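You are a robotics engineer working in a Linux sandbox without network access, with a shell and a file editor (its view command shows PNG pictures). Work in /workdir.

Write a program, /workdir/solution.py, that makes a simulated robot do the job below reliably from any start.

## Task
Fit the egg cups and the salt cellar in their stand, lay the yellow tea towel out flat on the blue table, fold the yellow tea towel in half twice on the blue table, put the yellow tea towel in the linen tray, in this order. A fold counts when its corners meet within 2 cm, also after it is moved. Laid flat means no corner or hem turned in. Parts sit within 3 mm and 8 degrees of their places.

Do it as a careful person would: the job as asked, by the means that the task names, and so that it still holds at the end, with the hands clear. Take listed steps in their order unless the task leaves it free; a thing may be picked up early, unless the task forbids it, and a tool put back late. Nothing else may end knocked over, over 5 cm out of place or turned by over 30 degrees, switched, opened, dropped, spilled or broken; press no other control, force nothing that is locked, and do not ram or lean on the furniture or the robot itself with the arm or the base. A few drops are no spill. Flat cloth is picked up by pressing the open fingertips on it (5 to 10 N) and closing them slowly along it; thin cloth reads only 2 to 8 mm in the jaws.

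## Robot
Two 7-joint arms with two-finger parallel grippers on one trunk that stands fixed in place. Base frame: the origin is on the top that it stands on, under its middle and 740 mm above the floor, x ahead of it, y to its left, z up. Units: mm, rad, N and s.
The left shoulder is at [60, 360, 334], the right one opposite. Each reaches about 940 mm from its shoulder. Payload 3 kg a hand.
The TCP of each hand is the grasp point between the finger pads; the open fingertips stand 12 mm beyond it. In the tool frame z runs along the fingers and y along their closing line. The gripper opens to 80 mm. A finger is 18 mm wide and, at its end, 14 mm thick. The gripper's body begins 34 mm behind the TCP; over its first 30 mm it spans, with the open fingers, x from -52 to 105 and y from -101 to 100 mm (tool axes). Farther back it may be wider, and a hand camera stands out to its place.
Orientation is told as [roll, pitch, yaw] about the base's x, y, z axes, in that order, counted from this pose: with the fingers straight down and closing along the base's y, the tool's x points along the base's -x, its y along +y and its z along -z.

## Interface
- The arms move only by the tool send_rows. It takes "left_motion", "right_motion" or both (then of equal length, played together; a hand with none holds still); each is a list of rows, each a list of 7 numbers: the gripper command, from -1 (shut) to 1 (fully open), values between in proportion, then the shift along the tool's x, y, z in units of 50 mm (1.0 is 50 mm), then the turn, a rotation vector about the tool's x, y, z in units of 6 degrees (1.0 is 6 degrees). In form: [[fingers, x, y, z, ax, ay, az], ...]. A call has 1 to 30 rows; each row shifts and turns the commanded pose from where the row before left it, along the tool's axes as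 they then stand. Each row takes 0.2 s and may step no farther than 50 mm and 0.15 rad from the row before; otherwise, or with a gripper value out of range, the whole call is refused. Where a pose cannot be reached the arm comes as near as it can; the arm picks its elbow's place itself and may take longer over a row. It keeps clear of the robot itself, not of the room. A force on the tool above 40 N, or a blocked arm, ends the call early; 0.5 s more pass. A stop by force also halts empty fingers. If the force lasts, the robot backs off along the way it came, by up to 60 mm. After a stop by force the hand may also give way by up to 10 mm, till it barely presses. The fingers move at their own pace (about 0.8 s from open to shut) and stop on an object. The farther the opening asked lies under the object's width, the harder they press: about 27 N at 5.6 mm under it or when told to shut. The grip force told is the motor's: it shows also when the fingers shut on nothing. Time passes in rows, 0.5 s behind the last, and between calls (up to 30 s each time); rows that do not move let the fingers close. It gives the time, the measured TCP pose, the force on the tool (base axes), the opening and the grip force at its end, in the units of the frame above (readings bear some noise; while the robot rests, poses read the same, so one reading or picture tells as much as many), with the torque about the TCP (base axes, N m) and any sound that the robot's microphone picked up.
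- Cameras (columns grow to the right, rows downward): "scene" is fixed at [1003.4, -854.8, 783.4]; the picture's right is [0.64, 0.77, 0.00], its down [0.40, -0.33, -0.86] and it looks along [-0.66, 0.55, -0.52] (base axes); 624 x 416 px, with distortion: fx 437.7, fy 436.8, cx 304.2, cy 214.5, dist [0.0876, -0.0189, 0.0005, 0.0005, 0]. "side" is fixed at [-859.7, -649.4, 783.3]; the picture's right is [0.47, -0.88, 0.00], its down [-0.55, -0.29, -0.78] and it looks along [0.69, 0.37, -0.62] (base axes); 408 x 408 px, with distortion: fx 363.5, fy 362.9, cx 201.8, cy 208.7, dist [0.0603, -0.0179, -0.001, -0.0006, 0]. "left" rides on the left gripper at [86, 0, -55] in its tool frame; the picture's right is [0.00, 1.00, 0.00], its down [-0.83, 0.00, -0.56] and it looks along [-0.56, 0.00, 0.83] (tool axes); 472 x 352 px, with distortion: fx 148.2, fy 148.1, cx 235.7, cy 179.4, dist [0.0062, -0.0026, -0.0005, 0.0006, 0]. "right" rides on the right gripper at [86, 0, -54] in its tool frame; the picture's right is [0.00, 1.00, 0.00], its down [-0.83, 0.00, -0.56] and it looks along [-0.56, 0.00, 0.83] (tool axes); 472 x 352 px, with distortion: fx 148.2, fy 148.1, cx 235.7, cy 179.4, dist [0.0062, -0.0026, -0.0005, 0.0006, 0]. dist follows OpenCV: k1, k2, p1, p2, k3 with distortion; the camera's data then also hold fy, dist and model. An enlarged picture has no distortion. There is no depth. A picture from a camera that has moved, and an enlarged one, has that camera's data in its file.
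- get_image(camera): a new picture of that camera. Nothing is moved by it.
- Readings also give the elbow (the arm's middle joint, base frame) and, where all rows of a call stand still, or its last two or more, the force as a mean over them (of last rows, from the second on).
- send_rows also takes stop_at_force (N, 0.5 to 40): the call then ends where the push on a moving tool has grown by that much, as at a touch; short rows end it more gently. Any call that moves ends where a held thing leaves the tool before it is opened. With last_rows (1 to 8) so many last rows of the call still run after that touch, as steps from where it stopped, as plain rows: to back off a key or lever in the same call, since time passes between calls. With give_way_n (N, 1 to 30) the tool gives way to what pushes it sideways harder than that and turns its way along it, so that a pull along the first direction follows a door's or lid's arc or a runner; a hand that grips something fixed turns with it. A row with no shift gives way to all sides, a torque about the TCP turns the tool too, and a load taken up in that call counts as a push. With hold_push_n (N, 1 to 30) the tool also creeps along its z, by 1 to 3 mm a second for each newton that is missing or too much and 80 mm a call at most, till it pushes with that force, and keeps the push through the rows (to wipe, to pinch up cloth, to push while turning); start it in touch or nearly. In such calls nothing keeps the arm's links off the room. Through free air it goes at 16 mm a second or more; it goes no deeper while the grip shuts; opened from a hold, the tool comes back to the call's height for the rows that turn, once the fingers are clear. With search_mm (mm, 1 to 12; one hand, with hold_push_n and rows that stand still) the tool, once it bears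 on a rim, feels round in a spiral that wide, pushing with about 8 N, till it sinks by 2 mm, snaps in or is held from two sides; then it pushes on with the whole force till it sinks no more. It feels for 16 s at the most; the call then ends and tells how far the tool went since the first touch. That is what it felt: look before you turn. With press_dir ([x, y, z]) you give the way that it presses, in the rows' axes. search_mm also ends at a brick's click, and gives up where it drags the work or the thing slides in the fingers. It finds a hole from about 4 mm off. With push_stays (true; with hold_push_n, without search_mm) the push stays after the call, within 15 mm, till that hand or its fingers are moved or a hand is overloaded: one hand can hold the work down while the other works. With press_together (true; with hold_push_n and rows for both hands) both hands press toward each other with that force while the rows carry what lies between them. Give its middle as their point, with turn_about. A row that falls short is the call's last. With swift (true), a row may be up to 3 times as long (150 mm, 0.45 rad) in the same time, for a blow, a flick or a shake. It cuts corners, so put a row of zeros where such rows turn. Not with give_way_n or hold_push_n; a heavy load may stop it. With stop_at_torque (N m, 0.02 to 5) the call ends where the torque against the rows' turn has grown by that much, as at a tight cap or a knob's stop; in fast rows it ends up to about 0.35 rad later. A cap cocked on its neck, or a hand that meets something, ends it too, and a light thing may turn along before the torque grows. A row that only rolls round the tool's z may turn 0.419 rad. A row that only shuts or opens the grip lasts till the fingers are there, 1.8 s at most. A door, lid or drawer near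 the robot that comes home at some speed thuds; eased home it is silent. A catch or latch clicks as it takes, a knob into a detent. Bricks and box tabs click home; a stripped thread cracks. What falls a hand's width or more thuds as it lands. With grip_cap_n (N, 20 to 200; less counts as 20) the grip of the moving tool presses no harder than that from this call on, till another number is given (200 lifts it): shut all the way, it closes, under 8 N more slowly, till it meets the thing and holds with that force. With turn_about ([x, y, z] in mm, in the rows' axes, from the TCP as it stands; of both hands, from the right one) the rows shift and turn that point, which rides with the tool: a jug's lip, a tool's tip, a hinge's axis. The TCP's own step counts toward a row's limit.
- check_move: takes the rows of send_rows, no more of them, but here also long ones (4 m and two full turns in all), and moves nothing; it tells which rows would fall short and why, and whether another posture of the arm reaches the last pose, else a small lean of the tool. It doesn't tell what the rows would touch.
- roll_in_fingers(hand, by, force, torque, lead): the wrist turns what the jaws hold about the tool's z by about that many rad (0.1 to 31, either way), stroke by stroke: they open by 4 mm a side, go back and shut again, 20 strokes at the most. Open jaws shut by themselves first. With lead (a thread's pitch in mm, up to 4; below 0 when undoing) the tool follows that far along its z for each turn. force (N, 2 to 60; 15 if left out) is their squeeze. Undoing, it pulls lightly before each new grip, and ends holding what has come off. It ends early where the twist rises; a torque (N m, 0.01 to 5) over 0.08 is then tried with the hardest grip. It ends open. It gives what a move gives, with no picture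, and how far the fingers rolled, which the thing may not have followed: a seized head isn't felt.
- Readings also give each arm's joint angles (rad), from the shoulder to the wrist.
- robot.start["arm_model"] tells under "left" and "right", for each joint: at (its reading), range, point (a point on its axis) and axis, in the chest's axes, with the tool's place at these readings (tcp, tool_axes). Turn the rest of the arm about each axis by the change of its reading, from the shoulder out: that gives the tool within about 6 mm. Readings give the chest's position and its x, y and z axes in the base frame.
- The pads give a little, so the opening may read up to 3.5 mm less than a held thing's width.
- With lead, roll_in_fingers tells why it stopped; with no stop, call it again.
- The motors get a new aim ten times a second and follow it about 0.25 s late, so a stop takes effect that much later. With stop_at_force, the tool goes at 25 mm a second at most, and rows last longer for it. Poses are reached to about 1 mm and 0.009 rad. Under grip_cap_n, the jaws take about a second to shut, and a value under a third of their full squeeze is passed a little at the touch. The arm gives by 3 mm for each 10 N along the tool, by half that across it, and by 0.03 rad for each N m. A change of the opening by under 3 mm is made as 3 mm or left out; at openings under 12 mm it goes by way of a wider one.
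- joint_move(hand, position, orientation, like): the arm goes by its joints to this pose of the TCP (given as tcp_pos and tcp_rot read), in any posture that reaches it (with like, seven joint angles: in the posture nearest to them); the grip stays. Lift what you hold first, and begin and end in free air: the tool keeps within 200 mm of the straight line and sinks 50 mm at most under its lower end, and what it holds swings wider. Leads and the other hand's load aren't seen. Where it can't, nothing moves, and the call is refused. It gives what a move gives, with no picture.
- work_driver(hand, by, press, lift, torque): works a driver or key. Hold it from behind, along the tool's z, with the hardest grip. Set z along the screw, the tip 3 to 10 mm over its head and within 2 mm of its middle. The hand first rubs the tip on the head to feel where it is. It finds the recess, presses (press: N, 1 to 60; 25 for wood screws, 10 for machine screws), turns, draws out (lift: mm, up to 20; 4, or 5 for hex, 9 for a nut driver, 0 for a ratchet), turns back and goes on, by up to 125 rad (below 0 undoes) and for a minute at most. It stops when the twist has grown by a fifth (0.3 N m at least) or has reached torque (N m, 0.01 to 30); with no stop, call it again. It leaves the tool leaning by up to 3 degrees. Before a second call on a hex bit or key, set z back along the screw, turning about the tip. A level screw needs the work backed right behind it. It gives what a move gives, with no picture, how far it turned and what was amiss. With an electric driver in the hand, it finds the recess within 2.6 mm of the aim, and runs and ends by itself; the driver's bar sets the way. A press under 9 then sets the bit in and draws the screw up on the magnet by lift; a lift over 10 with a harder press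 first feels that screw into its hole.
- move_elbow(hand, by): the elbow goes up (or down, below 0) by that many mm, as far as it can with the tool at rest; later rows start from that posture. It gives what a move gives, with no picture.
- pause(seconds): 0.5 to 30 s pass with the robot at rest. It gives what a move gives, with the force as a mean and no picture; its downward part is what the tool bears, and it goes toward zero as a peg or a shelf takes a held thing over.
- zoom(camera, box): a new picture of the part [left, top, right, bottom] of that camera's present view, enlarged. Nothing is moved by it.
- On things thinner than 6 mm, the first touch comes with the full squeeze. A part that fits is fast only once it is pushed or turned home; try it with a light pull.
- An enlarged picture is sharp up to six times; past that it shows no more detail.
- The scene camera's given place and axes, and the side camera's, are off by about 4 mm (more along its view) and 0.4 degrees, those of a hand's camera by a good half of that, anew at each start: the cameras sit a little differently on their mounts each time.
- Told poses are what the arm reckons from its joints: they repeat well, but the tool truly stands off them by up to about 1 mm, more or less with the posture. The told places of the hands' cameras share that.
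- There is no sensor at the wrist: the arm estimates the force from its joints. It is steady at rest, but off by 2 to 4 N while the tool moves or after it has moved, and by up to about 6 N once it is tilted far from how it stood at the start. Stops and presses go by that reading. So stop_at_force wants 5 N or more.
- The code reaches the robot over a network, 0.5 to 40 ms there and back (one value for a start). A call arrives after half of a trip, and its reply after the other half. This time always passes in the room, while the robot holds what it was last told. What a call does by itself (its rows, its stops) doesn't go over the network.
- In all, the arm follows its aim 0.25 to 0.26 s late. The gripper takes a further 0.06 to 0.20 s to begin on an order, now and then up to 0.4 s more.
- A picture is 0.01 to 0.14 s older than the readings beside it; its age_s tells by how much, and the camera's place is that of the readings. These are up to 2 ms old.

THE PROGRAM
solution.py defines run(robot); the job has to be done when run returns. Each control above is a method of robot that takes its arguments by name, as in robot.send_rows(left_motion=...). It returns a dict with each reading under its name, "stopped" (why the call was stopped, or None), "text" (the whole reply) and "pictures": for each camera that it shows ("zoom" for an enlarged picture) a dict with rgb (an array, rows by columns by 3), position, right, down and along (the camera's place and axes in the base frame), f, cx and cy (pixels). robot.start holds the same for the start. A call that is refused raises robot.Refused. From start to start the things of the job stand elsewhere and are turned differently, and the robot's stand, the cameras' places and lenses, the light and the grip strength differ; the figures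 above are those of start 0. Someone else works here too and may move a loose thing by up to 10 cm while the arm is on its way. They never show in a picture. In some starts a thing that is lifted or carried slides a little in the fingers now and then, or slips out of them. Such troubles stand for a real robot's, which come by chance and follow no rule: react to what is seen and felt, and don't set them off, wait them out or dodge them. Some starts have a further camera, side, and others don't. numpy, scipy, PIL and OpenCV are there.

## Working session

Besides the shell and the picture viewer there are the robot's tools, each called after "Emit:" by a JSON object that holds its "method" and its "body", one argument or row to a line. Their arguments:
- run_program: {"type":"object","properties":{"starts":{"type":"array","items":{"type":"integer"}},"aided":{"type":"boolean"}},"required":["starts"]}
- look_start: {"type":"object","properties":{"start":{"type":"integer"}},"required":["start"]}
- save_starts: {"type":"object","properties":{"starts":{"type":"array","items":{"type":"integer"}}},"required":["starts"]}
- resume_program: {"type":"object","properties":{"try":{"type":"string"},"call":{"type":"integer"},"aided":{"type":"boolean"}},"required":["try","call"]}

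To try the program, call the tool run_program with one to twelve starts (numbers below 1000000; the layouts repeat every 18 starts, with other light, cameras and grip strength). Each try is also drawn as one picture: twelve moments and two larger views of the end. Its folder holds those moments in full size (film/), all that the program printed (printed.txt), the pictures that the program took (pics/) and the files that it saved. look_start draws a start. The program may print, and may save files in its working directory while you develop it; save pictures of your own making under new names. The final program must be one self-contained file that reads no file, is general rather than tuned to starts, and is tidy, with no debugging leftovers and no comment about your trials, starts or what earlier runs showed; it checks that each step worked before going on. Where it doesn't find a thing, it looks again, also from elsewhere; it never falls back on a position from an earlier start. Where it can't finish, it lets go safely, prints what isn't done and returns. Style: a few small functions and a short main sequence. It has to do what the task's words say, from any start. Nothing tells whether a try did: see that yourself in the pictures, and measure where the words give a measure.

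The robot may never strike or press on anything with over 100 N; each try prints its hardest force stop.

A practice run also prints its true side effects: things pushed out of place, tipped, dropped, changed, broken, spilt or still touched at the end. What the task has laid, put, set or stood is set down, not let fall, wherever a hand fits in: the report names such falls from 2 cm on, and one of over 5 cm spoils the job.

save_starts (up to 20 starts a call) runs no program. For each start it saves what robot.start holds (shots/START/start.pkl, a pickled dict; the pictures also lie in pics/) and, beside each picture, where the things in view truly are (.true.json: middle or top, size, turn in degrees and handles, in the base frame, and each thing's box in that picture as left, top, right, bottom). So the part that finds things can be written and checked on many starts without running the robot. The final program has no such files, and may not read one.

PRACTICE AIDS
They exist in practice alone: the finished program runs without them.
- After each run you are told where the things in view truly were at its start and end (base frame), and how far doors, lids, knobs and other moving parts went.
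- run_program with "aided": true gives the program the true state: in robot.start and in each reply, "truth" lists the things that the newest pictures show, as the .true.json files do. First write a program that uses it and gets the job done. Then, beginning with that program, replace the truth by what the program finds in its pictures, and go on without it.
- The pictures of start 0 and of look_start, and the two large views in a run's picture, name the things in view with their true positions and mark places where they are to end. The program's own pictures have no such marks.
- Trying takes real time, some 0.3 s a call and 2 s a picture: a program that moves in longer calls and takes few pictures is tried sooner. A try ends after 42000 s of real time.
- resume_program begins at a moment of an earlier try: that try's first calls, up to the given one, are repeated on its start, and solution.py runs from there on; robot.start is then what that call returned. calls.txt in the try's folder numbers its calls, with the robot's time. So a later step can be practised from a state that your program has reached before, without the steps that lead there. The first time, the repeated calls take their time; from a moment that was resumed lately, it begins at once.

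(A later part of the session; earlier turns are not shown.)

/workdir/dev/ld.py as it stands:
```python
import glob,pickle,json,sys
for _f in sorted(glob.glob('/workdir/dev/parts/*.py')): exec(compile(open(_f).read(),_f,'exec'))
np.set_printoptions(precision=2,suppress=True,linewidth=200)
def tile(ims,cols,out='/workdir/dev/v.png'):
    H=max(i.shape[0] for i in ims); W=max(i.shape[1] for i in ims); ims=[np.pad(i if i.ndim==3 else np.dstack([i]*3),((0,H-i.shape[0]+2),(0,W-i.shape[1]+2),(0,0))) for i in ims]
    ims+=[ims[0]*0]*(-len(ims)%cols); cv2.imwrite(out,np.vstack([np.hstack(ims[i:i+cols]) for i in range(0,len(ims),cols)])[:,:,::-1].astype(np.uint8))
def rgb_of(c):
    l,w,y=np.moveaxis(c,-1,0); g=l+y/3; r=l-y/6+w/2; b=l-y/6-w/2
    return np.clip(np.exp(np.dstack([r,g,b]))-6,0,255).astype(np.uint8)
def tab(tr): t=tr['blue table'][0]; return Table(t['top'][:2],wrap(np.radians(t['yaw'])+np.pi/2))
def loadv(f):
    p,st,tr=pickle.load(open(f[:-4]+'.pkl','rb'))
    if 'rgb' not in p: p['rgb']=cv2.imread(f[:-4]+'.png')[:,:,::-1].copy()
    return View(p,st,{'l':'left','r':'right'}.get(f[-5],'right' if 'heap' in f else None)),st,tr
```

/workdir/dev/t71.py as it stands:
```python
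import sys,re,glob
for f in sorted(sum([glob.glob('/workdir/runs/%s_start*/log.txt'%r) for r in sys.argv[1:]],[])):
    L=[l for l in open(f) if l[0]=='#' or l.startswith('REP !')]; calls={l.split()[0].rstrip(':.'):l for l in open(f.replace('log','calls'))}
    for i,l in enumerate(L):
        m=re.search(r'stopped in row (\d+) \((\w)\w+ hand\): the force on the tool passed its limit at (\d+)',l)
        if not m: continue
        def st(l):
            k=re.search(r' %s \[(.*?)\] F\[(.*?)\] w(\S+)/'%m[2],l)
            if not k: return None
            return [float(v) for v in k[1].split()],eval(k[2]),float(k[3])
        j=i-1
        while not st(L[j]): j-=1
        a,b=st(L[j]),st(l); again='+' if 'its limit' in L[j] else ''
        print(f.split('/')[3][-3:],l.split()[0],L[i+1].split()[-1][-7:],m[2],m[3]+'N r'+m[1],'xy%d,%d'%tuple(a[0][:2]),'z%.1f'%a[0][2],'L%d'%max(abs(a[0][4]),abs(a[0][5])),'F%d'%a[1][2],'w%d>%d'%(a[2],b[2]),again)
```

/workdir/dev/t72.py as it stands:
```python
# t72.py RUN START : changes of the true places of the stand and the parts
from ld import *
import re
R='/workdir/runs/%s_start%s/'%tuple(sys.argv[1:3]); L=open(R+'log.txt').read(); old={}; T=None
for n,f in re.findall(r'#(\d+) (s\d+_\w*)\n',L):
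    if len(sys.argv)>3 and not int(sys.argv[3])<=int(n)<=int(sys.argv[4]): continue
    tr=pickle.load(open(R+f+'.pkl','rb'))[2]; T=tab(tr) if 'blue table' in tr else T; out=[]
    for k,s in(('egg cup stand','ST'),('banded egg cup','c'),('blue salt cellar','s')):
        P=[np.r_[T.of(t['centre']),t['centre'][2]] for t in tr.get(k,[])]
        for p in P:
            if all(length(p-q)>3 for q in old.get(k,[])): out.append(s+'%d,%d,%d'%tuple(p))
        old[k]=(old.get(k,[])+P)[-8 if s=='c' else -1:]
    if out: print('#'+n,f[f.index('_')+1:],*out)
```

```bash
cd /workdir/dev; cat parts/f2_towel.py
```

```text
# ---------------------------------------------------------------- seeing the towel

TOWEL = np.array([351.0, 511.0])
FRONT, NEAR_HEM, MIDDLE = TABLE_HALF[0], 8.0, 100.0
EDGE_BLUR = 4.5
RELAYS = 12
NEAR_CORNER, FAR_CORNER = {"left": 0, "right": 3}, {"left": 1, "right": 2}
FLAP_WAYS = {"left": (0.9, 0.45), "right": (0.9, -0.45)}


class Patch:
    """The points of the table's frame that the towel covers. Corners go: near left, far left, far right, near right."""

    def __init__(self, grid, mask, colour):
        self.points = grid[mask]
        self.area = mask.sum() * (grid[1, 0, 0] - grid[0, 0, 0]) ** 2
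        if self.area < 1500:
            raise Trouble("the towel is not to be seen")
        rim = mask & ~ndimage.binary_erosion(mask)
        kernel = disc(int(36 / (grid[1, 0, 0] - grid[0, 0, 0]))).astype(np.float32)
        cover = cv2.filter2D(mask.astype(np.float32), -1, kernel / kernel.sum(), borderType=cv2.BORDER_CONSTANT)
        self.edge, self.angles = grid[rim], 2 * np.pi * cover[rim]
        self.tips = np.array([self.farthest(way) for way in QUARTERS])
        self.turn = angle_of(across(self.tips[2:].sum(0) - self.tips[:2].sum(0)))
        self.corners = np.array([self.corner(tip, way) for tip, way in zip(self.tips, QUARTERS)])
        self.near, self.far = self.corners[[0, 3]].mean(0), self.corners[[1, 2]].mean(0)
        self.curls, self.sides = length(self.tips - self.corners), length(self.corners - np.roll(self.corners, 1, axis=0))
        slope = np.dot(np.dstack(np.gradient(ndimage.gaussian_filter(colour[..., 1], 1)))[mask], [1, 1j])
        self.weave = slope ** 4 / np.maximum(abs(slope), 1e-6) ** 2

    def farthest(self, way, sharpness=0.0, foot=None):
        """The end that lies farthest along a way, with a gain for being pointed; given an arm's foot, within its reach."""
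        beyond = 0.0 if foot is None else np.maximum(10 * (self.edge[:, 0] > FRONT - 8), abs(length(self.edge - foot) - 470) - 280)
        return self.edge[np.argmax(self.edge @ unit(way) - sharpness * self.angles - 3 * beyond)]

    def corner(self, tip, way):
        """Where the two edges beside a tip would meet."""
        local = turned(self.edge - tip, -self.turn) * way
        beside = (local > -20) & (abs(local[:, ::-1] + 55) < 30)
        return tip + turned(way * (local * beside).sum(0) / np.maximum(beside.sum(0), 1), self.turn)

    def inward(self, tip):
        return unit(self.points[length(self.points - tip) < 50].mean(0) - tip)

    def brink(self, point, inward):
        """Where the line along which a way leads in through a point crosses the edge."""
        beside = self.edge[abs((self.edge - point) @ across(inward)) < 10] - point
        return point + inward * np.percentile((beside @ inward)[beside @ inward < 40], 50)

    def checks(self, point):
        """The way that the checks run round a point, as a complex number of four times that angle."""
        return np.exp(1j * np.angle(self.weave[length(self.points - point) < 42].sum()))

    def misfits(self, size):
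        """How far the corners lie from those of such a rectangle, as much of it as is over the table."""
        corners = self.corners.copy()
        for far, near in ((1, 0), (2, 3)):
            side = corners[far] - corners[near]
            corners[far] += unit(side) * max(0.0, size[0] - length(side)) * (self.tips[far, 0] > FRONT - 6)
        corners, ideal = corners - corners.mean(0), QUARTERS * size / 2
        turn = np.arctan2((across(ideal) * corners).sum(), (ideal * corners).sum())
        return length(turned(ideal, turn) - corners)

    def misfit(self, size):
        return self.misfits(size).max()

    def flaws(self):
        """How much is amiss at each corner of the towel, laid out."""
        return np.maximum(self.misfits(TOWEL), self.curls + 2)

    def is_gathered(self):
        return self.misfit(TOWEL) > 26 or self.sides[::2].mean() < TOWEL[1] - 22

    def is_flat(self):
        whole = (self.sides > np.tile(TOWEL[::-1], 2) - 12).all() and self.area > 0.95 * TOWEL.prod()
        return whole and self.flaws().max() < 9.5 and self.tips[:, 0].max() < FRONT - 4


def towel_in(views, table):
    grid = lattice((-160, -330), (FRONT - 1, 560), 2.0)
    colour, seen = top_view(views, lifted(table.at(grid), 3.0))
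    free = seen & (inside(grid, *table.tray, TRAY_HALF) < -5) & (inside(table.at(grid), *table.stand, STAND.half) < -8)
    yellow = (free & (colour[..., 1] > 0.6) & (colour[..., 2] > 0.25)).astype(np.uint8)
    cloth = (free & (colour[..., 1] > 0.25)).astype(np.uint8) & cv2.dilate(yellow, disc(14))
    return Patch(grid, main_part(cv2.morphologyEx(cloth, cv2.MORPH_OPEN, disc(1)), yellow), colour)


def front_edge(view, table):
    """A point of the table's front edge, from where a view shows it bare; or None."""
    grid = lattice((FRONT - 26, -260), (FRONT + 26, 460), 1.0)[:, ::6]
    colour, seen = view.sample(lifted(table.at(grid)))
    grid, warmth = grid[:, seen.all(0)], colour[:, seen.all(0), 1]
    inner, outer = warmth[:6].mean(0), warmth[-6:].mean(0)
    bare = (inner < inner.min(initial=0.1) + 0.15) & (outer > inner + 0.35)
    if bare.sum() > 6:
        widths = np.clip((outer - warmth)[:, bare] / (outer - inner)[bare], 0, 1).sum(0)
        return np.median(grid[0, bare] + np.outer(widths - EDGE_BLUR, (1, 0)), axis=0)
    return None


def towel_on_table(rig, table, hands=HANDS):
    """The towel, as those hands see it from where they are."""
    views = []
    for h in hands:
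        y = table.of(rig.aim[h])[1]
        field = [(x, y + SIDE[h] * dy) for x in (-110, 400) for dy in (-215 if len(hands) > 1 else -290, 150)]
        views.append(look(rig, h, lifted(table.at(field))))
        views[-1].position[:2] -= turned(rig.camera_error[h], rig.aim[h][3])
    points = [point for point in (front_edge(view, table) for view in views) if point is not None]
    if len(points) == 2 and points[0][1] - points[1][1] > 300:
        table.set_front(*points)
    return towel_in(views, table)


def check_cameras(rig, table):
    """Finds how far off the hands' cameras see the towel under them, from two looks with a quarter turn between."""
    first = dict(rig.aim)
    windows = {h: lifted(lattice(p[:2] - 60, p[:2] + 60, 1.0), 3.0) for h, p in first.items()}

    def checks():
        return {h: look(rig, h, w[::20, ::20].reshape(-1, 3)).sample(w)[0][..., 1].copy() for h, w in windows.items()}

    before = checks()
    rig.go({h: [table.pose(h, table.of(p), p[2], p[3] - table.angle + np.pi / 2)] for h, p in first.items()})
    for h, after in checks().items():
        match = cv2.matchTemplate(after, before[h][14:-14, 14:-14], cv2.TM_CCOEFF_NORMED)
        weights = np.maximum(0, match - match.max() + 0.02)
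        shift = turned(np.array(ndimage.center_of_mass(weights)) - 14, -first[h][3])
        if match.max() > 0.7:
            rig.camera_error[h] = -(shift + across(shift)) / 2
    rig.go({h: [p] for h, p in first.items()})


def survey(rig, table, hands=HANDS, middle=MIDDLE, spread=215.0):
    """Looks down on the towel from over its two ends."""
    lift(rig, table, hands, 130)
    goals = {h: [table.pose(h, (190, middle + spread * SIDE[h]), 300, -SIDE[h] * np.pi / 2)] for h in hands}
    away = [h for h in hands if length((rig.aim[h] - goals[h][0])[:2]) > 450 or length(rig.aim[h][4:]) > 0.3]
    if 0 < len(away) < len(hands):
        rig.go({OTHER[away[0]]: goals[OTHER[away[0]]]})
    for h in away:
        hover(rig, table, h, table.of(goals[h][0]), 300, -SIDE[h] * np.pi / 2)
    rig.go(goals)
    straighten(rig, table, hands)
    return towel_on_table(rig, table, hands)


def survey_laid(rig, table):
    """Looks down on the towel; when it first lies spread out, the hands' cameras are checked on it."""
    patch = survey(rig, table)
    if patch.area < 0.8 * TOWEL.prod() or all(error.any() for error in rig.camera_error.values()):
        return patch
    check_cameras(rig, table)
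    return towel_on_table(rig, table)


def towel_in_heap(rig, table):
    """The towel as the right hand sees it beside the table."""
    grid = lattice((-400, -1300), (420, -450), 3.0)
    colour, seen = look(rig, "right").sample(lifted(table.at(grid), 6.0))
    colour = colour - np.median(colour[seen], axis=0) * [0, 1, 1]
    yellow = (seen & (colour[..., 1] > 0.05) & (colour[..., 2] > 0.2)).astype(np.uint8)
    yellow = cv2.morphologyEx(yellow, cv2.MORPH_OPEN, disc(1))
    return Patch(grid, main_part(cv2.morphologyEx(yellow, cv2.MORPH_CLOSE, disc(6)), yellow), colour)


# ---------------------------------------------------------------- handling the towel

def pinch(rig, table, spots, opening, layers=1, roll=0.0, sweep=0.0, wary=False, rise=39.0):
    """Presses the open fingertips on the cloth, closes them slowly and lifts it a little. Tells which hands missed.

    Each hand has a spot: its point, and the way along which it closes. With roll, the finger that this way
    points from is the lower one; with sweep, the other one does that much more of the closing. Fingers that have
    shut while rubbing on the table often hold feebly, and are shut anew just above it.
    """
    poses, above, drift = {}, {}, {}
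    for h, (point, way) in spots.items():
        yaw = wrap(angle_of(way) + np.pi / 2, rig.aim[h][3] - table.angle, np.pi)
        poses[h], above[h] = table.pose(h, point, 15, yaw), [table.pose(h, point, 100, yaw)]
        poses[h][2] = tip_drop(poses[h]) + 3.0 + 1.2 * layers
        poses[h][4:] += roll * way @ table.axes
        drift[h] = lifted(sweep / 2 * way @ table.axes)
        rig.opening[h] = opening
    rig.go(above)
    rig.raise_elbows(poses)
    if wary:
        rig.move({h: [p] for h, p in poses.items()}, stop_at_force=10.0)
    else:
        rig.go({h: [shifted(p, dz=25)] for h, p in poses.items()}, step=20.0)
        rig.move({h: [p] for h, p in poses.items()}, step=6.0)
    for depth in (2.3, 1.2, 0.6):
        rig.press(poses, depth)
        if not rig.jaws({h: [*np.linspace(rig.opening[h], min(rig.opening[h], 12), 7)[1:], 0, 0] for h in poses}, drift):
            break
    rig.opening.update(dict.fromkeys(poses, 0.0))
    rig.rise(poses, 3)
    for _ in range(2):
        slack = [h for h in poses if rig.width(h) > 1.2 and not rig.holds(h, 12.0)]
        if slack:
            rig.jaws({h: [rig.width(h) + 4.5] for h in slack})
            rig.grip(slack, 0.0)
    rig.rise(poses, rise)
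    return [h for h in poses if not rig.holds(h, 2.8)]


def pinch_tip(rig, table, hand, patch, tip, depth, wish):
    """Takes a pointed end of the towel by one of its two hems, with the hand's heading as near to a wish as may be."""
    inward, angle = patch.inward(tip), patch.angles[length(patch.edge - tip).argmin()]
    point = np.minimum(tip + depth * inward, (FRONT - 12, table.tray[0][1] - TRAY_HALF[1] - 48))
    yaws = [angle_of(inward) + side * angle / 2 + back for side in (-1, 1) for back in (0, np.pi)]
    yaw = min(yaws, key=lambda y: strain(hand, table.pose(hand, point, 15, y)) + abs(wrap(y - wish)))
    way = across(heading(yaw)) * np.sign(across(heading(yaw)) @ inward)
    rig.opening[hand] = 50.0
    rig.go({hand: [table.pose(hand, point, 130, yaw)]})
    return not pinch(rig, table, {hand: (point, way)}, 50.0, roll=0.025)


def take_tip(rig, table, hand, way, middle, patch=None, toward=None):
    """Takes the end of the towel that lies farthest along a way, a little deeper after each miss."""
    for depth in (24.0, 28.0, 33.0, 39.0):
        patch = patch or survey(rig, table, [hand], middle)
        tip = patch.farthest(way, 22.0, table.of(SHOULDER[hand]))
        if pinch_tip(rig, table, hand, patch, tip, depth, -SIDE[hand] * np.pi / 2 if toward is None else angle_of(toward - tip)):
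            return
        let_go(rig, table, [hand])
        patch = None
    raise Trouble("a corner of the towel cannot be picked up")


def hold(rig, table):
    """The middle, the span and the turn of the line between the hands."""
    left, right = table.of(rig.aim["left"]), table.of(rig.aim["right"])
    return (left + right) / 2, length(left - right), wrap(angle_of(left - right) - np.pi / 2)


def check_hold(rig, hands=HANDS):
    if not all(rig.holds(h) for h in hands):
        raise Trouble("the towel slipped out of the fingers")


def stretch(rig, table, most):
    """Draws the hands apart till the towel is taut. Tells their span."""
    centre, span, turn = hold(rig, table)
    z = rig.aim["left"][2]
    rig.move({h: [p] for h, p in table.pair(centre, span + 10, z, turn).items()}, step=3.0)
    rig.move({h: [p] for h, p in table.pair(centre, most, z, turn).items()}, step=10.0, stop_at_force=6.0)
    check_hold(rig)
    return hold(rig, table)[1]


def lay(rig, table, span, profile, y=MIDDLE, step=32.0):
    """Takes the hands, side by side, through a list of x and z."""
    follow(rig, [table.pair(np.array([x, y]), span, z) for x, z in profile], step)
    check_hold(rig)


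def let_go(rig, table, hands=HANDS, opening=40.0, away=(0.0, 0.0)):
    """Lowers the hands that hold the towel, opens them, draws them away and lifts them."""
    held = [h for h in hands if rig.holds(h) and rig.aim[h][2] > 46]
    if held:
        rig.go({h: [np.r_[p[:3], rig.aim[h][3], p[4:]]] for h in held
                for p in [table.pose(h, table.of(rig.aim[h]), 45, rig.aim[h][3] - table.angle)]}, step=30.0)
    rig.grip(hands, opening)
    if any(away):
        rig.shift(hands, *np.array(away) @ table.axes, 15, step=24.0)
    lift(rig, table, hands, 130)


# ---------------------------------------------------------------- laying the towel out

def fetch_towel(rig, table):
    """Takes the towel from its heap, by the end that is nearest to the blue table, and draws it onto that."""
    hand = "right"
    foot = table.of(SHOULDER[hand])
    for attempt in range(6):
        spot = np.array([20.0 - 60 * (attempt % 3), -830.0])
        if not hover(rig, table, hand, spot, 330, angle_of(spot - foot)):
            continue
        heap = towel_in_heap(rig, table)
        from_middle = heap.edge - heap.points.mean(0)
        awkward = np.maximum(0, abs(length(heap.edge - foot) - 450) - 220)
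        tip = heap.edge[np.argmax(length(from_middle) + 0.6 * from_middle @ unit((1.0, 1.0)) - 3 * awkward)]
        inward = heap.inward(tip)
        point = tip + (24 + 8 * attempt) * inward
        radial = angle_of(point - foot)
        yaw = radial + np.clip(wrap(angle_of(inward) - radial, 0, np.pi), -0.6, 0.6)
        rig.go({hand: [table.pose(hand, point, 170, yaw)]})
        if not pinch(rig, table, {hand: (point, across(heading(yaw)))}, 56.0, layers=2, wary=True) and carry_over(rig, table):
            return let_go(rig, table, [hand], 80.0, (-45.0, 0.0))
        rig.grip([hand], 56.0)
        lift(rig, table, [hand], 200)
    raise Trouble("the towel cannot be picked up")


def carry_over(rig, table):
    """Lifts the towel clear of everything, and draws it over the front edge. Tells whether it came off its heap."""
    hand = "right"
< truncated lines 300-391 >
...     raise Trouble("the hands do not hold the long edge of the towel")
    lay(rig, table, span, [(0, 390), (-20, 355), (30, 318), (180, 195), (330, 72), (FRONT + 25, 32)])
    rig.grip(HANDS, 30.0)
    rig.rise(HANDS, 30)


def pinch_corners(rig, table, patch, ends, beside=14, depths=(0, 5, 12)):
    """Takes the long hem that far beside a corner with each of these hands. One that misses tries again, farther in."""
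    along = {h: unit(patch.tips[3 - k] - patch.tips[k]) for h, k in ends.items()}
    inward, hands = {h: across(along[h]) * (-1) ** k for h, k in ends.items()}, list(ends)
    for deeper in depths:
        spots = {h: (patch.tips[ends[h]] + along[h] * (beside + deeper) + inward[h] * (18 + deeper), inward[h]) for h in hands}
        rig.go({h: [table.pose(h, spots[h][0], 130, angle_of(along[h]))] for h in hands})
        hands = pinch(rig, table, spots, 50.0 + deeper, roll=0.025)
        if not hands:
            return True
        let_go(rig, table, hands)
        patch = survey(rig, table, hands)
    let_go(rig, table)
    return False


def relay_by_diagonal(rig, table, patch, sound):
    """Hangs the towel from the far corner on its sound side and from the opposite one, so that the others fall open."""
    other = OTHER[sound]
    if pinch_corners(rig, table, patch, {sound: FAR_CORNER[sound]}):
        rig.shift([sound], *np.array([-45.0, -55 * SIDE[sound]]) @ table.axes, 30)
        if pinch_corners(rig, table, patch, {other: NEAR_CORNER[other]}, depths=(9, 5, 12)):
            lay_flaps(rig, table, stretch_diagonal(rig, table, 470))
            lay_out_by_flap(rig, table, other)


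def stroke(rig, table, patch, ends, within, depth, draw_to=None):
    """Strokes shut fingers out toward corners and presses them down that far within these; may then draw those to an x."""
    paths, draws = {}, {}
    for h, k in ends.items():
        points = patch.corners[k] - np.outer((within + 46, within + 12, within), turned(unit(QUARTERS[k]), patch.turn))
        draws[h] = np.array([0.0 if draw_to is None else draw_to - patch.corners[k, 0], 0.0])
        last = table.pose(h, points[-1] + draws[h], 15, -SIDE[h] * np.pi / 2)
        paths[h] = [np.r_[table.at(point), tip_drop(last) + z, last[3:]] for point, z in zip(points, (11, 9, 3.5))]
    rig.opening.update(dict.fromkeys(ends, 0.0))
    rig.go({h: [table.pose(h, table.of(path[0]), 100, -SIDE[h] * np.pi / 2)] for h, path in paths.items()})
    rig.go({h: path[:1] for h, path in paths.items()}, step=22.0)
    rig.move({h: path[1:] for h, path in paths.items()}, step=7.0)
    rig.press(ends, depth)
    if draw_to is not None:
        rig.move({h: [shifted(rig.aim[h], *draw @ table.axes, -0.3)] for h, draw in draws.items()}, step=6.0)
    rig.rise(ends, 35)
    rig.opening.update(dict.fromkeys(ends, 40.0))
    lift(rig, table, ends, 130)


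def smooth_out(rig, table):
    """Draws the towel in over the front edge, which opens its hem, and presses down curled corners. Tells how it lies."""
    patch = survey(rig, table)
    for _ in range(2):
        if patch.area > 0.55 * TOWEL.prod() and patch.tips[:, 0].max() > FRONT - 5 and patch.corners[::3, 0].max() > NEAR_HEM + 5:
            stroke(rig, table, patch, NEAR_CORNER, 30, 2.3, NEAR_HEM)
            patch = survey_laid(rig, table)
    if patch.is_flat() or patch.flaws().max() > 21 or patch.curls.max() < 5:
        return patch
    for ends in (FAR_CORNER, NEAR_CORNER):
        curled = {h: k for h, k in ends.items() if patch.curls[k] > 5}
        if curled:
            stroke(rig, table, patch, curled, 6, 1.2)
    return survey(rig, table)


def flatten(rig, table, patch, way):
    """Lays the towel out flat, however it lies on the table. While it is not, it is turned over and laid out anew."""
    fresh, held, turns = None, True, 0
    if patch.area < 0.85 * TOWEL.prod() or patch.misfit(TOWEL) > 45:
        hold_corners(rig, table, patch, way)
        fresh = upper_flap(rig, table)
        lay_out_by_flap(rig, table, fresh)
    for _ in range(RELAYS):
        patch = smooth_out(rig, table)
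        if patch.is_flat():
            return patch
        if patch.area < 0.7 * TOWEL.prod():
            break
        if turns > (0 if patch.is_gathered() else 2):
            sound = min(HANDS, key=lambda h: patch.curls[FAR_CORNER[h]] - 10 * (h == fresh))
            relay_by_diagonal(rig, table, patch, sound)
            fresh, turns = OTHER[sound], 0
        else:
            held, turns = pinch_corners(rig, table, patch, NEAR_CORNER if held else FAR_CORNER, 31), turns + 1
            if held:
                lay_out(rig, table)
    raise Trouble("the towel does not lie flat")


# ---------------------------------------------------------------- folding the towel and putting it away

ONCE_FOLDED, TWICE_FOLDED = np.array([257.0, 355.0]), np.array([256.0, 179.0])
SLANT = 0.13
TRAY_BEHIND = np.array([3.0, 95.0, np.pi / 2])


def pinch_middle(rig, table, patch):
    """Takes the flat towel by the line that halves it, with the left hand near and the right one far."""
    way, hands = unit(patch.far - patch.near), HANDS
    ends = {"left": patch.brink(patch.near, way), "right": patch.brink(patch.far, -way)}
    follow(rig, [table.pair((patch.near + patch.far) / 2, TOWEL[0] - 28, 200, turn) for turn in (0.4, 0.8, 1.2, 1.57)])
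    for inset in (14, 18, 22):
        hands = pinch(rig, table, {h: (ends[h] + SIDE[h] * inset * way, across(way)) for h in hands}, 58.0)
        if not hands:
            return
        let_go(rig, table, hands, 58.0)
    raise Trouble("the towel cannot be picked up by its middle")


def hang_over_edge(rig, pair, centre, turn, z, y):
    """Takes the towel, hanging, out beyond the front edge, and turns it to face that. pair gives the hands' poses."""
    rig.raise_elbows()
    out = np.array([FRONT + 55, y])
    follow(rig, [pair(centre + (out - centre) * k * k, z, turn * (1 - k)) for k in np.linspace(0, 1, 7)[1:]], 40.0)
    rig.raise_elbows()
    check_hold(rig)


def fold_once(rig, table, patch):
    """Lets the towel hang from its middle, and draws it in over the front edge till just one corner stands over."""
    pinch_middle(rig, table, patch)
    (centre, span, turn), y = hold(rig, table), max(table.of(holes_of(table.stand, CUP))[:, 1].max() + 292, -10.0)

    def pair(xy, z, turn):
        return table.pair(xy, span + 2, z, turn)

    follow(rig, [pair(centre, z, turn) for z in (128, 300)])
    hang_over_edge(rig, pair, centre, turn, 300, y + 30)
    follow(rig, [pair((FRONT + 55, y + 30), 135, 0.0)] + [pair((143, y) + out * heading(SLANT), z, SLANT)
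                                                          for out, z in ((215, 110), (72, 55), (20, 30), (0, 22))], 28.0)
    check_hold(rig)
    rig.grip(HANDS, 24.0)
    rig.shift(HANDS, *-36 * heading(SLANT + table.angle), 14, step=10.0)
    patch = survey(rig, table, middle=y + 10, spread=165.0)
    if patch.misfit(ONCE_FOLDED) > 10:
        raise Trouble("the first fold is not true")
    return patch


def edge_pose(table, x, y, z, opening):
    """A pose of the right hand from beyond the front edge, with the tip of its lower finger at that point."""
    xy = table.at((FRONT + x, y))
    p = pose(xy, z, wrist_yaw("right", xy, np.pi / 2 + table.angle), -0.74 * table.axes[0])
    return shifted(p, *axes_of(p) @ [0.0, opening / 2, -12.0])


def grip_edge(rig, table, y):
    """Takes all the layers of the edge that stands over, by their faces."""
    hand = "right"
    joints, costs = present_space(rig, table, hand).best_postures(edge_pose(table, 30, y, 90, 80)[None, None])
    if not np.isfinite(costs[0]) or not travel(rig, table, hand, joints[0]):
        raise Trouble("the right arm cannot get to the table's edge")
    rig.opening[hand] = 80.0
    rig.go({hand: [edge_pose(table, 64, y, 15, 80)]})
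    rig.go({hand: [edge_pose(table, x, y, -36, 80) for x in (53, 8)]}, step=15.0)
    rig.go({hand: [edge_pose(table, x, y, z, 80) for x, z in ((6, 3), (0, 8))]}, step=6.0)
    rig.jaws({hand: [70, 60, 50, 40, 30, 20, 12]}, {hand: axes_of(rig.aim[hand])[:, 1] / 2})
    rig.grip([hand], 0.0)


def take_right_edge(rig, table, patch, layers, inset):
    """Takes the folded towel by its right edge. The left hand scoops up the corner at which the fold ties its layers."""
    for deeper in (0, 4, -2, 8):
        rest(rig, table, "right")
        far, near = patch.corners[2:]
        along = unit(far - near)
        point = patch.brink(near + 22 * along, across(along)) + (9 + deeper) * across(along)
        rig.go({"left": [table.pose("left", point, 200, 0.0)]})
        if not pinch(rig, table, {"left": (point, across(along))}, 42.0, layers, roll=0.09, sweep=-1.0, rise=17.0):
            grip_edge(rig, table, far[1] + inset)
            break
        let_go(rig, table, ["left"], 24.0)
        patch = survey(rig, table, middle=patch.near[1], spread=165.0)
    check_hold(rig)
    return patch


def fold_again(rig, table, patch):
    """Carries the right edge of the doubled towel over onto its left one; the right hand turns over with it."""
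    near_left, far_left, _, near_right = take_right_edge(rig, table, patch, 2, 16.0).corners
    first, turn = dict(rig.aim), angle_of(-across(near_left - near_right))
    grips = {h: turned(table.of(first[h]) - near_right, -turn) for h in HANDS}
    ends = {"left": lifted(near_left + turned(grips["left"] * [1, -1] + (0, 8), turn), 22.0),
            "right": lifted(near_left + (grips["right"][0] + 3) * unit(far_left - near_left) - 18 * across(heading(turn)), 25.0)}
    shares = np.linspace(0, 1, 13)[1:]
    fullness = np.where(shares < 0.5, 1.4, 1.15)
    arch = 150 * (1 - abs(2 * shares - 1) ** fullness) ** (1 / fullness)
    paths = {}
    for h, lean in (("left", (0.0, 0.0)), ("right", (-0.65, 0.2))):
        last = pose(table.at(ends[h][:2]), ends[h][2], first[h][3], np.array(lean) @ table.axes)
        paths[h] = first[h] + shares[:, None] * (last - first[h])
        paths[h][:, 2] += arch * (0.92 if h == "left" else 1.0)
    paths["right"][:, 3] -= np.interp(shares, (0, 0.2, 0.7, 1), (0, 1.1, 1.7, 2.7))
    rig.go(paths, 24.0)
    check_hold(rig)
    rig.jaws({"left": [24.0], "right": [16.0]})
    away = np.r_[45 * table.axes[0], 15.0, 0.0, 0.25 * table.axes[0]]
    rig.go({"right": [rig.aim["right"] + away], "left": [shifted(rig.aim["left"], dz=30)]}, 14.0)
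    rest(rig, table, "left")
    return twice_folded(rig, table)


def twice_folded(rig, table):
    patch = survey(rig, table)
    if patch.misfit(TWICE_FOLDED) > 13:
        raise Trouble("the second fold is not true")
    return patch


def draw_to_edge(rig, table, patch):
    """Sets the fingertips on the folded towel, by its fold, and draws it along till that stands over the front edge."""
    hand, (far, near) = "right", patch.corners[2:]
    along = unit(far - near)
    low = table.pose(hand, near + 165 * along + 18 * across(along), 21, angle_of(across(along)))
    rig.opening[hand] = 44.0
    rig.go({hand: [shifted(low, dz=70)]})
    rig.go({hand: [low]}, step=18.0)
    rig.press([hand], 1.6)
    way = (FRONT + 48 - TWICE_FOLDED[0] - near[0]) * along @ table.axes
    rig.move({hand: [rig.aim[hand] + [*way, -0.3, -0.08, 0.0, 0.0]]}, step=5.0)
    rig.rise([hand], 40)


def load_tray(rig, table):
    """Brings the tray up behind the folded towel, lets that hang from its fold and draws it in over the rim."""
    slide_tray(rig, table, (135.0, 430.0, 0.1), (128.0, 425.0, 1.4), (45.0, 408.0, 1.4), (12.0, 260.0, 1.5), TRAY_BEHIND)
    take_right_edge(rig, table, twice_folded(rig, table), 3, 22.0)
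    (centre, span, turn), (middle, angle) = hold(rig, table), table.tray
    aside = 114 - span / 2

    def pair(xy, z, turn):
        way = heading(np.pi / 2 + turn)
        twist, lean = [np.interp(z, (35, 90, 190), values) for values in ((0.0, 0.3, 0.75), (0.22, 0.25, 0.25))]
        return {"left": table.pose("left", xy + way * span / 2, z, turn - np.pi / 2, True, -0.2 * way),
                "right": table.pose("right", xy - way * span / 2, z, turn - twist, True, lean * way + 0.2 * across(way))}

    follow(rig, [pair(centre + (-20, 70), 190, turn)], 30.0)
    hang_over_edge(rig, pair, centre + (-20, 70), turn, 190, middle[1] + aside)
    follow(rig, [pair((x, middle[1] + aside), z, 0.0) for x, z in ((FRONT + 55, 93), (FRONT - 10, 75), (270, 55), (190, 60))], 28.0)
    follow(rig, [pair(middle + turned((aside, inward), angle), z, angle - np.pi / 2)
                 for inward, z in ((-145, 75), (-80, 85), (10, 70), (49, 48), (62, 34))], 20.0)
    check_hold(rig)
    rig.jaws({"left": [30.0], "right": [56.0]})
    rig.rise(HANDS, 36)
    rig.shift(HANDS, *70 * table.axes[0], 80)


def towel_in_tray(view, table):
    """The towel in and round the tray, in the tray's frame. It is told from the wood by being lighter."""
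    grid = lattice(-TRAY_HALF - 60, TRAY_HALF + 60, 1.5)
    colour, seen = top_view([view], lifted(table.at(table.tray[0] + turned(grid, table.tray[1])), TRAY_FLOOR + 4))
    green, warm = colour[..., 0] + colour[..., 2] / 3, seen & (colour[..., 1] > 0.25)
    yellow = cv2.morphologyEx((warm & (colour[..., 1] > 0.6) & (colour[..., 2] > 0.5)).astype(np.uint8), cv2.MORPH_OPEN, disc(3))
    wood = warm & (inside(grid, 0, 0, TRAY_HALF) > 0) & (cv2.dilate(yellow, disc(12)) == 0)
    light = warm & (green > (np.median(green[yellow > 0]) + np.median(green[wood])) / 2) if yellow.any() else yellow > 0
    cloth = (light.astype(np.uint8) | yellow) & cv2.dilate(yellow, disc(30))
    return Patch(grid, main_part(cv2.morphologyEx(cloth, cv2.MORPH_OPEN, disc(2)), yellow), colour)


def check_tray(rig, table):
    rest(rig, table, "right")
    patch = towel_in_tray(see_tray(rig, table), table)
    if (abs(patch.points) > TRAY_HALF + 3).any():
        raise Trouble("the towel does not lie within the tray")
    return patch


def check_folds(patch):
    """A layer that has slid shows as a step at the corner where all of them end, or as too wide a towel."""
    if patch.misfit(TWICE_FOLDED) > 11 or patch.curls[NEAR_CORNER["right"]] > 10 or patch.sides[0] > 188:
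        raise Trouble("the folds have not held")


def empty_tray(rig, table):
    """Draws the towel out of the tray, if it is there, and leaves it on the table."""
    for _ in range(3):
        rest(rig, table, "right")
        view = see_tray(rig, table)
        try:
            points = towel_in_tray(view, table).points
        except Trouble:
            return
        points = points[(abs(points) < TRAY_HALF - 35).all(1)]
        if len(points) < 100:
            return
        point = table.tray[0] + turned(nearest(points, points.mean(0)), table.tray[1])
        rig.go({"left": [table.pose("left", point, 170, -np.pi / 2)]})
        if not pinch(rig, table, {"left": (point, np.array([1.0, 0.0]))}, 50.0, layers=6, wary=True):
            rig.go({"left": [table.pose("left", xy, z, -np.pi / 2, True) for xy, z in ((point, 480), ((290, -60), 480), ((290, -60), 130))]})
        let_go(rig, table, ["left"])
```

```bash
cd /workdir/dev; cat lg.sh; python3 t71.py 088; python3 t72.py 088 216 2>&1 | head -60
```

```text
#!/bin/bash
# lg.sh run start from to [keep-q]
awk -v a="#$3" -v b="#$(($4+1))" '$1==a{p=1} $1==b{p=0} p' ../runs/$1_start$2/log.txt | grep -v '^   C\|^>> travel\|^corners\|^\[\[' | sed -E "s/send_rows t [0-9.]* //; s/joint_mov t [0-9.]*/J/; s/ e\[[^]]*\]//g; $([ -z "$5" ] && echo 's/ q\[[^]]*\]//g;') s/([0-9]{2})\.[0-9]([] ])/\1\2/g" | cut -c1-${6:-200}
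204 #250 stroke l 58N r3 xy112,278 z15.7 L15 F5 w0>0 
204 #276 corners r 46N r1 xy40,-134 z17.2 L30 F6 w50>44 
204 #278 corners r 48N r1 xy40,-134 z16.5 L30 F36 w44>39 
204 #279 corners r 52N r2 xy39,-134 z17.3 L29 F4 w39>39 +
204 #280 corners r 48N r1 xy40,-133 z18.1 L29 F3 w39>31 +
205 #237 stroke r 50N r4 xy103,-130 z14.0 L0 F6 w0>0 
205 #259 _middle l 47N r3 xy31,97 z13.9 L0 F3 w58>58 
212 #436 _middle l 59N r1 xy25,100 z14.6 L0 F4 w58>58 
212 #438 _middle l 52N r6 xy25,100 z14.1 L0 F6 w56>11 
215 #408 corners r 48N r2 xy28,-102 z16.2 L24 F4 w50>36 
215 #409 corners l 46N r3 xy28,301 z15.7 L22 F-1 w33>33 +
215 #434 stroke l 50N r2 xy128,322 z16.9 L27 F3 w0>0 
215 #449 stroke r 64N r2 xy91,-110 z17.2 L26 F24 w0>0 
215 #542 stroke l 59N r2 xy106,305 z16.5 L22 F3 w0>0 
215 #543 stroke l 48N r1 xy106,304 z17.6 L22 F1 w0>0 +
215 #553 stroke l 61N r3 xy104,304 z16.5 L22 F2 w0>0 
215 #554 stroke l 47N r1 xy104,303 z17.7 L22 F-1 w0>0 +
215 #589 corners r 72N r1 xy159,-155 z13.7 L1 F3 w50>41 
215 #591 corners l 43N r1 xy106,291 z13.2 L1 F-1 w44>38 
215 #593 corners l 52N r1 xy106,291 z13.5 L1 F-1 w38>31 
215 #616 stroke r 60N r1 xy85,-112 z17.1 L26 F5 w0>0 
215 #630 stroke r 81N r3 xy35,-113 z17.1 L26 F4 w0>0 
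215 #631 stroke r 55N r1 xy35,-112 z17.7 L26 F0 w0>0 +
215 #667 corners r 83N r2 xy31,-98 z15.8 L19 F10 w50>36 
215 #668 corners r 42N r1 xy32,-97 z17.3 L19 F2 w36>36 +
215 #669 corners r 44N r1 xy31,-97 z16.7 L19 F0 w36>30 +
215 #670 corners r 73N r2 xy31,-97 z15.9 L19 F7 w30>30 +
215 #671 corners r 50N r1 xy32,-96 z16.7 L19 F0 w30>25 +
215 #691 stroke l 102N r3 xy83,320 z16.4 L26 F5 w0>0 
215 #704 stroke r 58N r3 xy36,-155 z17.8 L37 F-2 w0>0 
215 #706 stroke l 48N r1 xy28,315 z16.9 L25 F-2 w0>0 
216 #366 at_part l 55N r4 xy351,-373 z133.5 L9 F1 w44>0 
216 #536 stroke r 56N r2 xy95,-124 z14.8 L0 F1 w0>0 
216 #537 stroke r 46N r1 xy94,-124 z14.7 L0 F1 w0>0 +
216 #571 _middle l 51N r2 xy23,117 z14.4 L0 F2 w58>58 
218 #276 stroke r 52N r2 xy112,-145 z16.9 L33 F3 w0>0 
218 #299 stroke l 61N r1 xy100,314 z16.5 L26 F7 w0>0 
218 #319 corners l 48N r2 xy31,305 z15.5 L23 F6 w50>37 
218 #321 corners l 47N r1 xy31,304 z15.7 L23 F4 w37>33 
218 #324 corners r 49N r1 xy26,-136 z16.5 L31 F1 w33>30 
218 #370 corners l 49N r2 xy116,355 z14.3 L6 F4 w50>37 
218 #371 corners l 62N r3 xy115,356 z14.4 L6 F0 w37>37 +
218 #395 stroke l 70N r3 xy87,337 z16.9 L31 F3 w0>0 
218 #396 stroke l 61N r1 xy87,336 z18.2 L31 F0 w0>0 +
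218 #409 stroke l 54N r3 xy89,337 z17.0 L31 F3 w0>0 
218 #410 stroke r 52N r1 xy79,-134 z17.7 L31 F0 w0>0 +
218 #438 corners r 48N r2 xy79,-126 z15.3 L15 F10 w50>34 
218 #439 corners r 44N r3 xy80,-125 z16.7 L15 F3 w34>34 +
218 #440 corners r 47N r8 xy79,-125 z16.0 L15 F2 w34>2 +
218 #441 corners r 79N r2 xy80,-125 z15.9 L15 F11 w2>2 +
218 #480 _middle l 48N r4 xy29,128 z14.5 L0 F3 w57>27 
220 #223 nch_tip r 58N r1 xy140,-17 z13.7 L1 F0 w2>2 
220 #224 nch_tip r 52N r1 xy141,-17 z13.7 L1 F0 w2>2 +
220 #300 _middle l 48N r1 xy24,105 z14.3 L0 F3 w57>48 
226 #371 stroke r 51N r3 xy128,-160 z14.6 L0 F0 w0>0 
226 #538 _middle l 55N r1 xy25,120 z13.8 L0 F5 w58>58 
227 #423 _middle l 57N r2 xy28,112 z14.1 L0 F4 w58>42 
227 #424 _middle l 44N r1 xy28,112 z13.6 L0 F28 w42>42 +
229 #231 stroke l 50N r1 xy104,308 z16.2 L23 F5 w0>0 
229 #599 stroke l 48N r2 xy102,327 z17.6 L28 F3 w0>0 
229 #613 corners l 57N r3 xy50,308 z17.2 L20 F2 w49>49 
229 #637 stroke r 56N r1 xy108,-109 z16.2 L25 F31 w0>0 
229 #652 stroke r 52N r1 xy34,-109 z17.4 L25 F0 w0>0 
229 #693 corners l 49N r3 xy41,346 z15.7 L31 F11 w49>27 
229 #694 corners l 53N r3 xy40,344 z17.4 L31 F3 w27>27 +
229 #695 corners l 50N r7 xy40,344 z16.9 L31 F2 w27>2 +
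229 #697 corners r 68N r8 xy27,-94 z16.3 L22 F1 w3>3 
229 #720 stroke r 67N r3 xy118,-163 z16.6 L37 F8 w0>0 
229 #721 stroke l 54N r1 xy80,306 z17.6 L22 F2 w0>0 +
229 #734 stroke l 63N r3 xy84,308 z16.4 L23 F4 w0>0 
229 #772 corners r 64N r1 xy60,-155 z15.9 L31 F10 w49>44 
229 #773 corners r 58N r1 xy60,-154 z17.0 L31 F2 w44>44 +
229 #795 stroke r 67N r1 xy102,-127 z16.9 L30 F2 w0>0 
229 #796 stroke l 47N r1 xy110,343 z17.7 L32 F2 w0>0 +
231 #298 stroke r 55N r4 xy104,-126 z14.3 L0 F2 w0>0 
231 #317 stroke r 75N r4 xy38,-127 z14.6 L0 F-1 w0>0 
231 #389 _middle l 46N r3 xy19,106 z14.1 L0 F4 w57>57 
235 #398 h_towel r 57N r2 xy33,-791 z14.4 L0 F6 w56>41 
235 #575 _middle l 69N r4 xy25,99 z14.4 L0 F2 w58>58 
#3 survey_parts_r ST279,-371,8 c9,-194,26 c136,-275,26 c-4,-344,26 c76,-393,26 s224,-88,35
#17 refit_stand_l ST306,-342,8
#29 refit_stand_l c279,-395,115
#32 seat_part_l c277,-389,52
#53 refit_stand_l c288,-422,26
#81 survey_parts_r c27,-320,19
#118 refit_stand_l c260,-315,114 c31,-318,19
#121 seat_part_l c254,-313,52
#138 refit_stand_l c256,-313,34
#178 survey_parts_r c156,33,19
#236 survey_parts_r c175,36,26
#287 refit_stand_l c355,-369,114
#290 seat_part_l c355,-365,53
#311 refit_stand_l c356,-370,37
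#364 refit_stand_l c356,-367,115
#371 see_tray_l c850,-671,-721 c15560,-4862,-60746
#458 hold_corners_l s154,-107,14
#495 upper_flap_s s149,-118,14
#529 flatten_l s115,-169,14
#597 fold_once_l s82,-193,14
```

```bash
cd /workdir/dev; python3 t71.py 087 | cut -c1-70; ./lg.sh 088 215 686 696 "" 220; ./lg.sh 088 235 571 580 "" 220
```

```text
202 #507 corners l 62N r3 xy-6,362 z16.6 L37 F2 w0>0 
202 #523 _middle l 51N r7 xy2,114 z13.9 L0 F10 w57>2 
204 #335 corners l 40N r1 xy36,301 z15.6 L21 F23 w56>56 
204 #359 nch_tip l 58N r7 xy168,221 z13.2 L1 F7 w50>2 
204 #361 nch_tip l 59N r8 xy168,220 z13.7 L1 F0 w2>2 
204 #469 _middle l 63N r4 xy17,109 z14.0 L0 F5 w58>58 
204 #754 corners r 40N r2 xy0,-134 z16.2 L37 F6 w50>44 
204 #757 corners r 48N r1 xy0,-133 z16.2 L37 F6 w43>38 
204 #759 corners r 44N r1 xy0,-133 z16.3 L37 F5 w38>34 
204 #904 corners r 61N r1 xy81,-155 z17.0 L26 F12 w57>49 
204 #905 corners r 90N r3 xy81,-154 z17.9 L26 F4 w49>49 +
204 #906 corners r 44N r1 xy81,-153 z16.1 L26 F29 w49>43 +
204 #1055 corners r 57N r4 xy98,-106 z15.0 L4 F6 w56>56 
204 #1056 corners r 55N r1 xy97,-107 z15.7 L3 F3 w56>46 +
204 #1057 corners r 50N r1 xy96,-107 z15.5 L3 F3 w46>45 +
205 #341 lay_out r 51N r25 xy199,-148 z390.7 L1 F0 w2>2 
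205 #346 p_towel r 60N r1 xy86,-42 z60.0 L1 F37 w2>2 
205 #495 corners r 50N r1 xy303,-136 z27.9 L13 F34 w50>49 
205 #671 corners r 47N r4 xy313,-154 z30.3 L24 F38 w50>49 
205 #887 corners r 41N r3 xy304,-154 z28.4 L24 F35 w55>55 
206 #298 corners l 42N r1 xy37,287 z15.6 L16 F10 w56>49 
206 #300 corners l 51N r5 xy37,287 z15.4 L16 F8 w49>14 
206 #355 corners l 61N r3 xy-12,360 z16.8 L37 F1 w0>0 
206 #356 corners l 52N r1 xy-12,360 z16.7 L37 F11 w0>0 +
206 #410 corners l 68N r4 xy14,320 z16.0 L29 F10 w50>21 
206 #411 corners l 44N r3 xy14,318 z16.2 L29 F22 w21>21 +
206 #440 _middle l 56N r3 xy18,100 z14.3 L0 F3 w57>57 
207 #205 h_towel r 56N r2 xy-36,-794 z15.1 L0 F4 w55>56 
207 #459 _middle l 51N r4 xy18,100 z14.3 L0 F3 w58>58 
209 #355 corners l 58N r3 xy29,334 z15.6 L28 F10 w56>34 
209 #356 corners l 44N r1 xy30,332 z16.4 L27 F2 w34>35 +
209 #358 corners l 53N r1 xy30,332 z17.2 L27 F1 w3>3 
209 #428 corners l 57N r1 xy36,337 z17.7 L28 F1 w56>48 
209 #430 corners l 57N r1 xy36,337 z16.5 L28 F20 w48>42 
209 #540 corners l 49N r1 xy45,358 z15.9 L32 F10 w50>44 
209 #542 corners r 44N r2 xy20,-115 z16.4 L31 F0 w44>44 
209 #642 corners l 51N r1 xy49,345 z17.2 L28 F12 w57>47 
209 #644 corners l 52N r1 xy48,344 z17.9 L27 F2 w47>37 
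209 #646 corners l 67N r3 xy48,344 z16.7 L27 F1 w37>37 
209 #717 _middle l 57N r2 xy-3,104 z13.7 L0 F3 w58>58 
210 #188 h_towel r 57N r3 xy46,-808 z12.2 L0 F10 w56>31 
210 #190 h_towel r 46N r5 xy46,-807 z12.4 L0 F6 w32>15 
210 #446 _middle l 60N r1 xy28,103 z15.1 L0 F2 w58>58 
212 #668 _middle l 50N r1 xy14,102 z15.0 L0 F2 w57>40 
212 #670 _middle l 62N r3 xy14,102 z14.2 L0 F12 w40>23 
212 #681 _middle l 73N r4 xy20,103 z14.3 L0 F6 w58>58 
212 #1086 _middle l 78N r4 xy10,102 z14.1 L0 F4 w58>58 
212 #1087 _middle l 51N r1 xy10,102 z14.9 L0 F2 w58>48 +
217 #258 h_towel r 41N r2 xy33,-786 z12.2 L0 F6 w56>38 
217 #831 corners r 66N r4 xy304,-182 z13.2 L1 F4 w50>23 
217 #833 corners r 47N r1 xy304,-182 z14.0 L1 F-2 w23>20 
217 #1003 corners r 56N r7 xy302,-183 z13.3 L1 F4 w49>2 
217 #1005 corners r 62N r8 xy303,-182 z13.8 L1 F2 w2>2 
219 #910 _middle l 64N r4 xy10,101 z14.2 L0 F0 w58>58 
221 #318 corners r 51N r4 xy303,-152 z13.7 L1 F3 w49>24 
221 #357 _middle l 71N r4 xy17,117 z14.7 L0 F1 w57>57 
#686 l [116 289 99 -89 0.2 1.0] F[2,-1,-2] w0.0/16 r [138 -121 100 90 0.0 -2.2] F[0,-2,0] w0.0/14 
#687 l [116 289 25 -89 0.4 26] F[1,-1,-1] w0.0/16 r [138 -121 25 90 0.2 -37] F[1,1,-2] w0.0/14 
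#688 l [83 320 17 -89 0.5 25] F[2,-2,-3] w0.0/16 r [107 -154 18 90 0.1 -37] F[1,1,-1] w0.0/14 
#689 l [83 320 16 -89 0.4 26] F[2,-2,-2] w0.0/16 r [106 -154 17 90 0.1 -37] F[1,2,1] w0.0/14 
#690 l [83 320 16 -89 0.4 26] F[2,-2,5] w0.0/16 r [106 -154 17 90 0.1 -37] F[1,0,4] w0.0/14 
#691 l [83 319 16 -89 0.3 25] F[-1,-2,6] w0.0/17 r [107 -152 17 90 0.0 -37] F[1,2,2] w0.0/14 stopped in row 3 (left hand): the force on the tool passed its limit at 102 N (the reading
REP !102 N #691 stroke
#692 l [31 318 16 -89 0.4 25] F[2,-1,2] w0.0/16 r [28 -153 17 90 0.2 -37] F[1,0,0] w0.0/14 
#693 l [31 318 52 -89 0.4 26] F[1,0,-2] w0.0/16 r [27 -153 52 90 0.1 -37] F[0,-1,-2] w0.0/14 
#694 l [32 318 131 -90 0.0 33] F[1,0,-2] w40.0/0.1 r [28 -153 129 90 0.3 -47] F[1,1,-1] w40.0/0.1 
REP in
>> survey
#695 J l [191 314 300 -90 -0.1 0.2] F[2,-2,-3] w40.0/0.2 
#696 J r [190 -115 299 89 0.0 0.1] F[0,1,1] w40.0/0.0 
#571 l [25 99 98 -1.2 0.0 0.1] F[-1,1,-1] w58.0/0.1 r [352 91 101 179 -0.1 0.1] F[1,-1,-2] w58.0/0.0 
#572 l [26 99 39 -1.6 0.1 0.1] F[-1,0,-1] w58.0/0.0 r [352 90 42 179 0.0 0.1] F[3,0,0] w58.0/0.0 
#573 l [25 99 14 -1.6 0.1 0.1] F[-1,0,-1] w58.0/0.0 r [351 91 17 179 0.0 0.1] F[0,0,0] w58.0/0.1 
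#574 l [25 99 14 -1.6 0.1 0.1] F[-1,0,2] w58.0/0.1 r [351 91 15 179 0.0 0.0] F[1,1,1] w58.0/0.0 
#575 l [26 99 14 -1.7 0.0 0.0] F[-2,0,2] w58.0/0.0 r [352 91 14 179 0.0 0.0] F[0,1,0] w58.0/0.0 stopped in row 4 (left hand): the force on the tool passed its limit at 69 N (the readings
REP !69 N  #575 pinch_middle
#576 l [26 99 14 -1.6 0.1 0.1] F[-1,0,2] w2.3/43 r [351 91 14 179 0.0 0.1] F[0,1,0] w0.0/31 
#577 l [26 99 16 -1.7 0.1 -0.0] F[0,0,0] w2.3/44 r [352 91 17 179 0.0 0.1] F[0,2,0] w0.0/31 
#578 l [25 99 56 -1.6 0.1 0.1] F[0,-1,-1] w2.3/44 r [351 90 56 179 0.0 0.1] F[-1,0,-2] w0.0/30 
REP pmid l2.3/44 rX
#579 r [351 91 56 179 0.0 0.1] F[-1,0,-2] w58.0/0.0 
#580 r [352 90 130 179 0.0 0.1] F[0,0,-1] w58.0/0.1 
>> pinch
```

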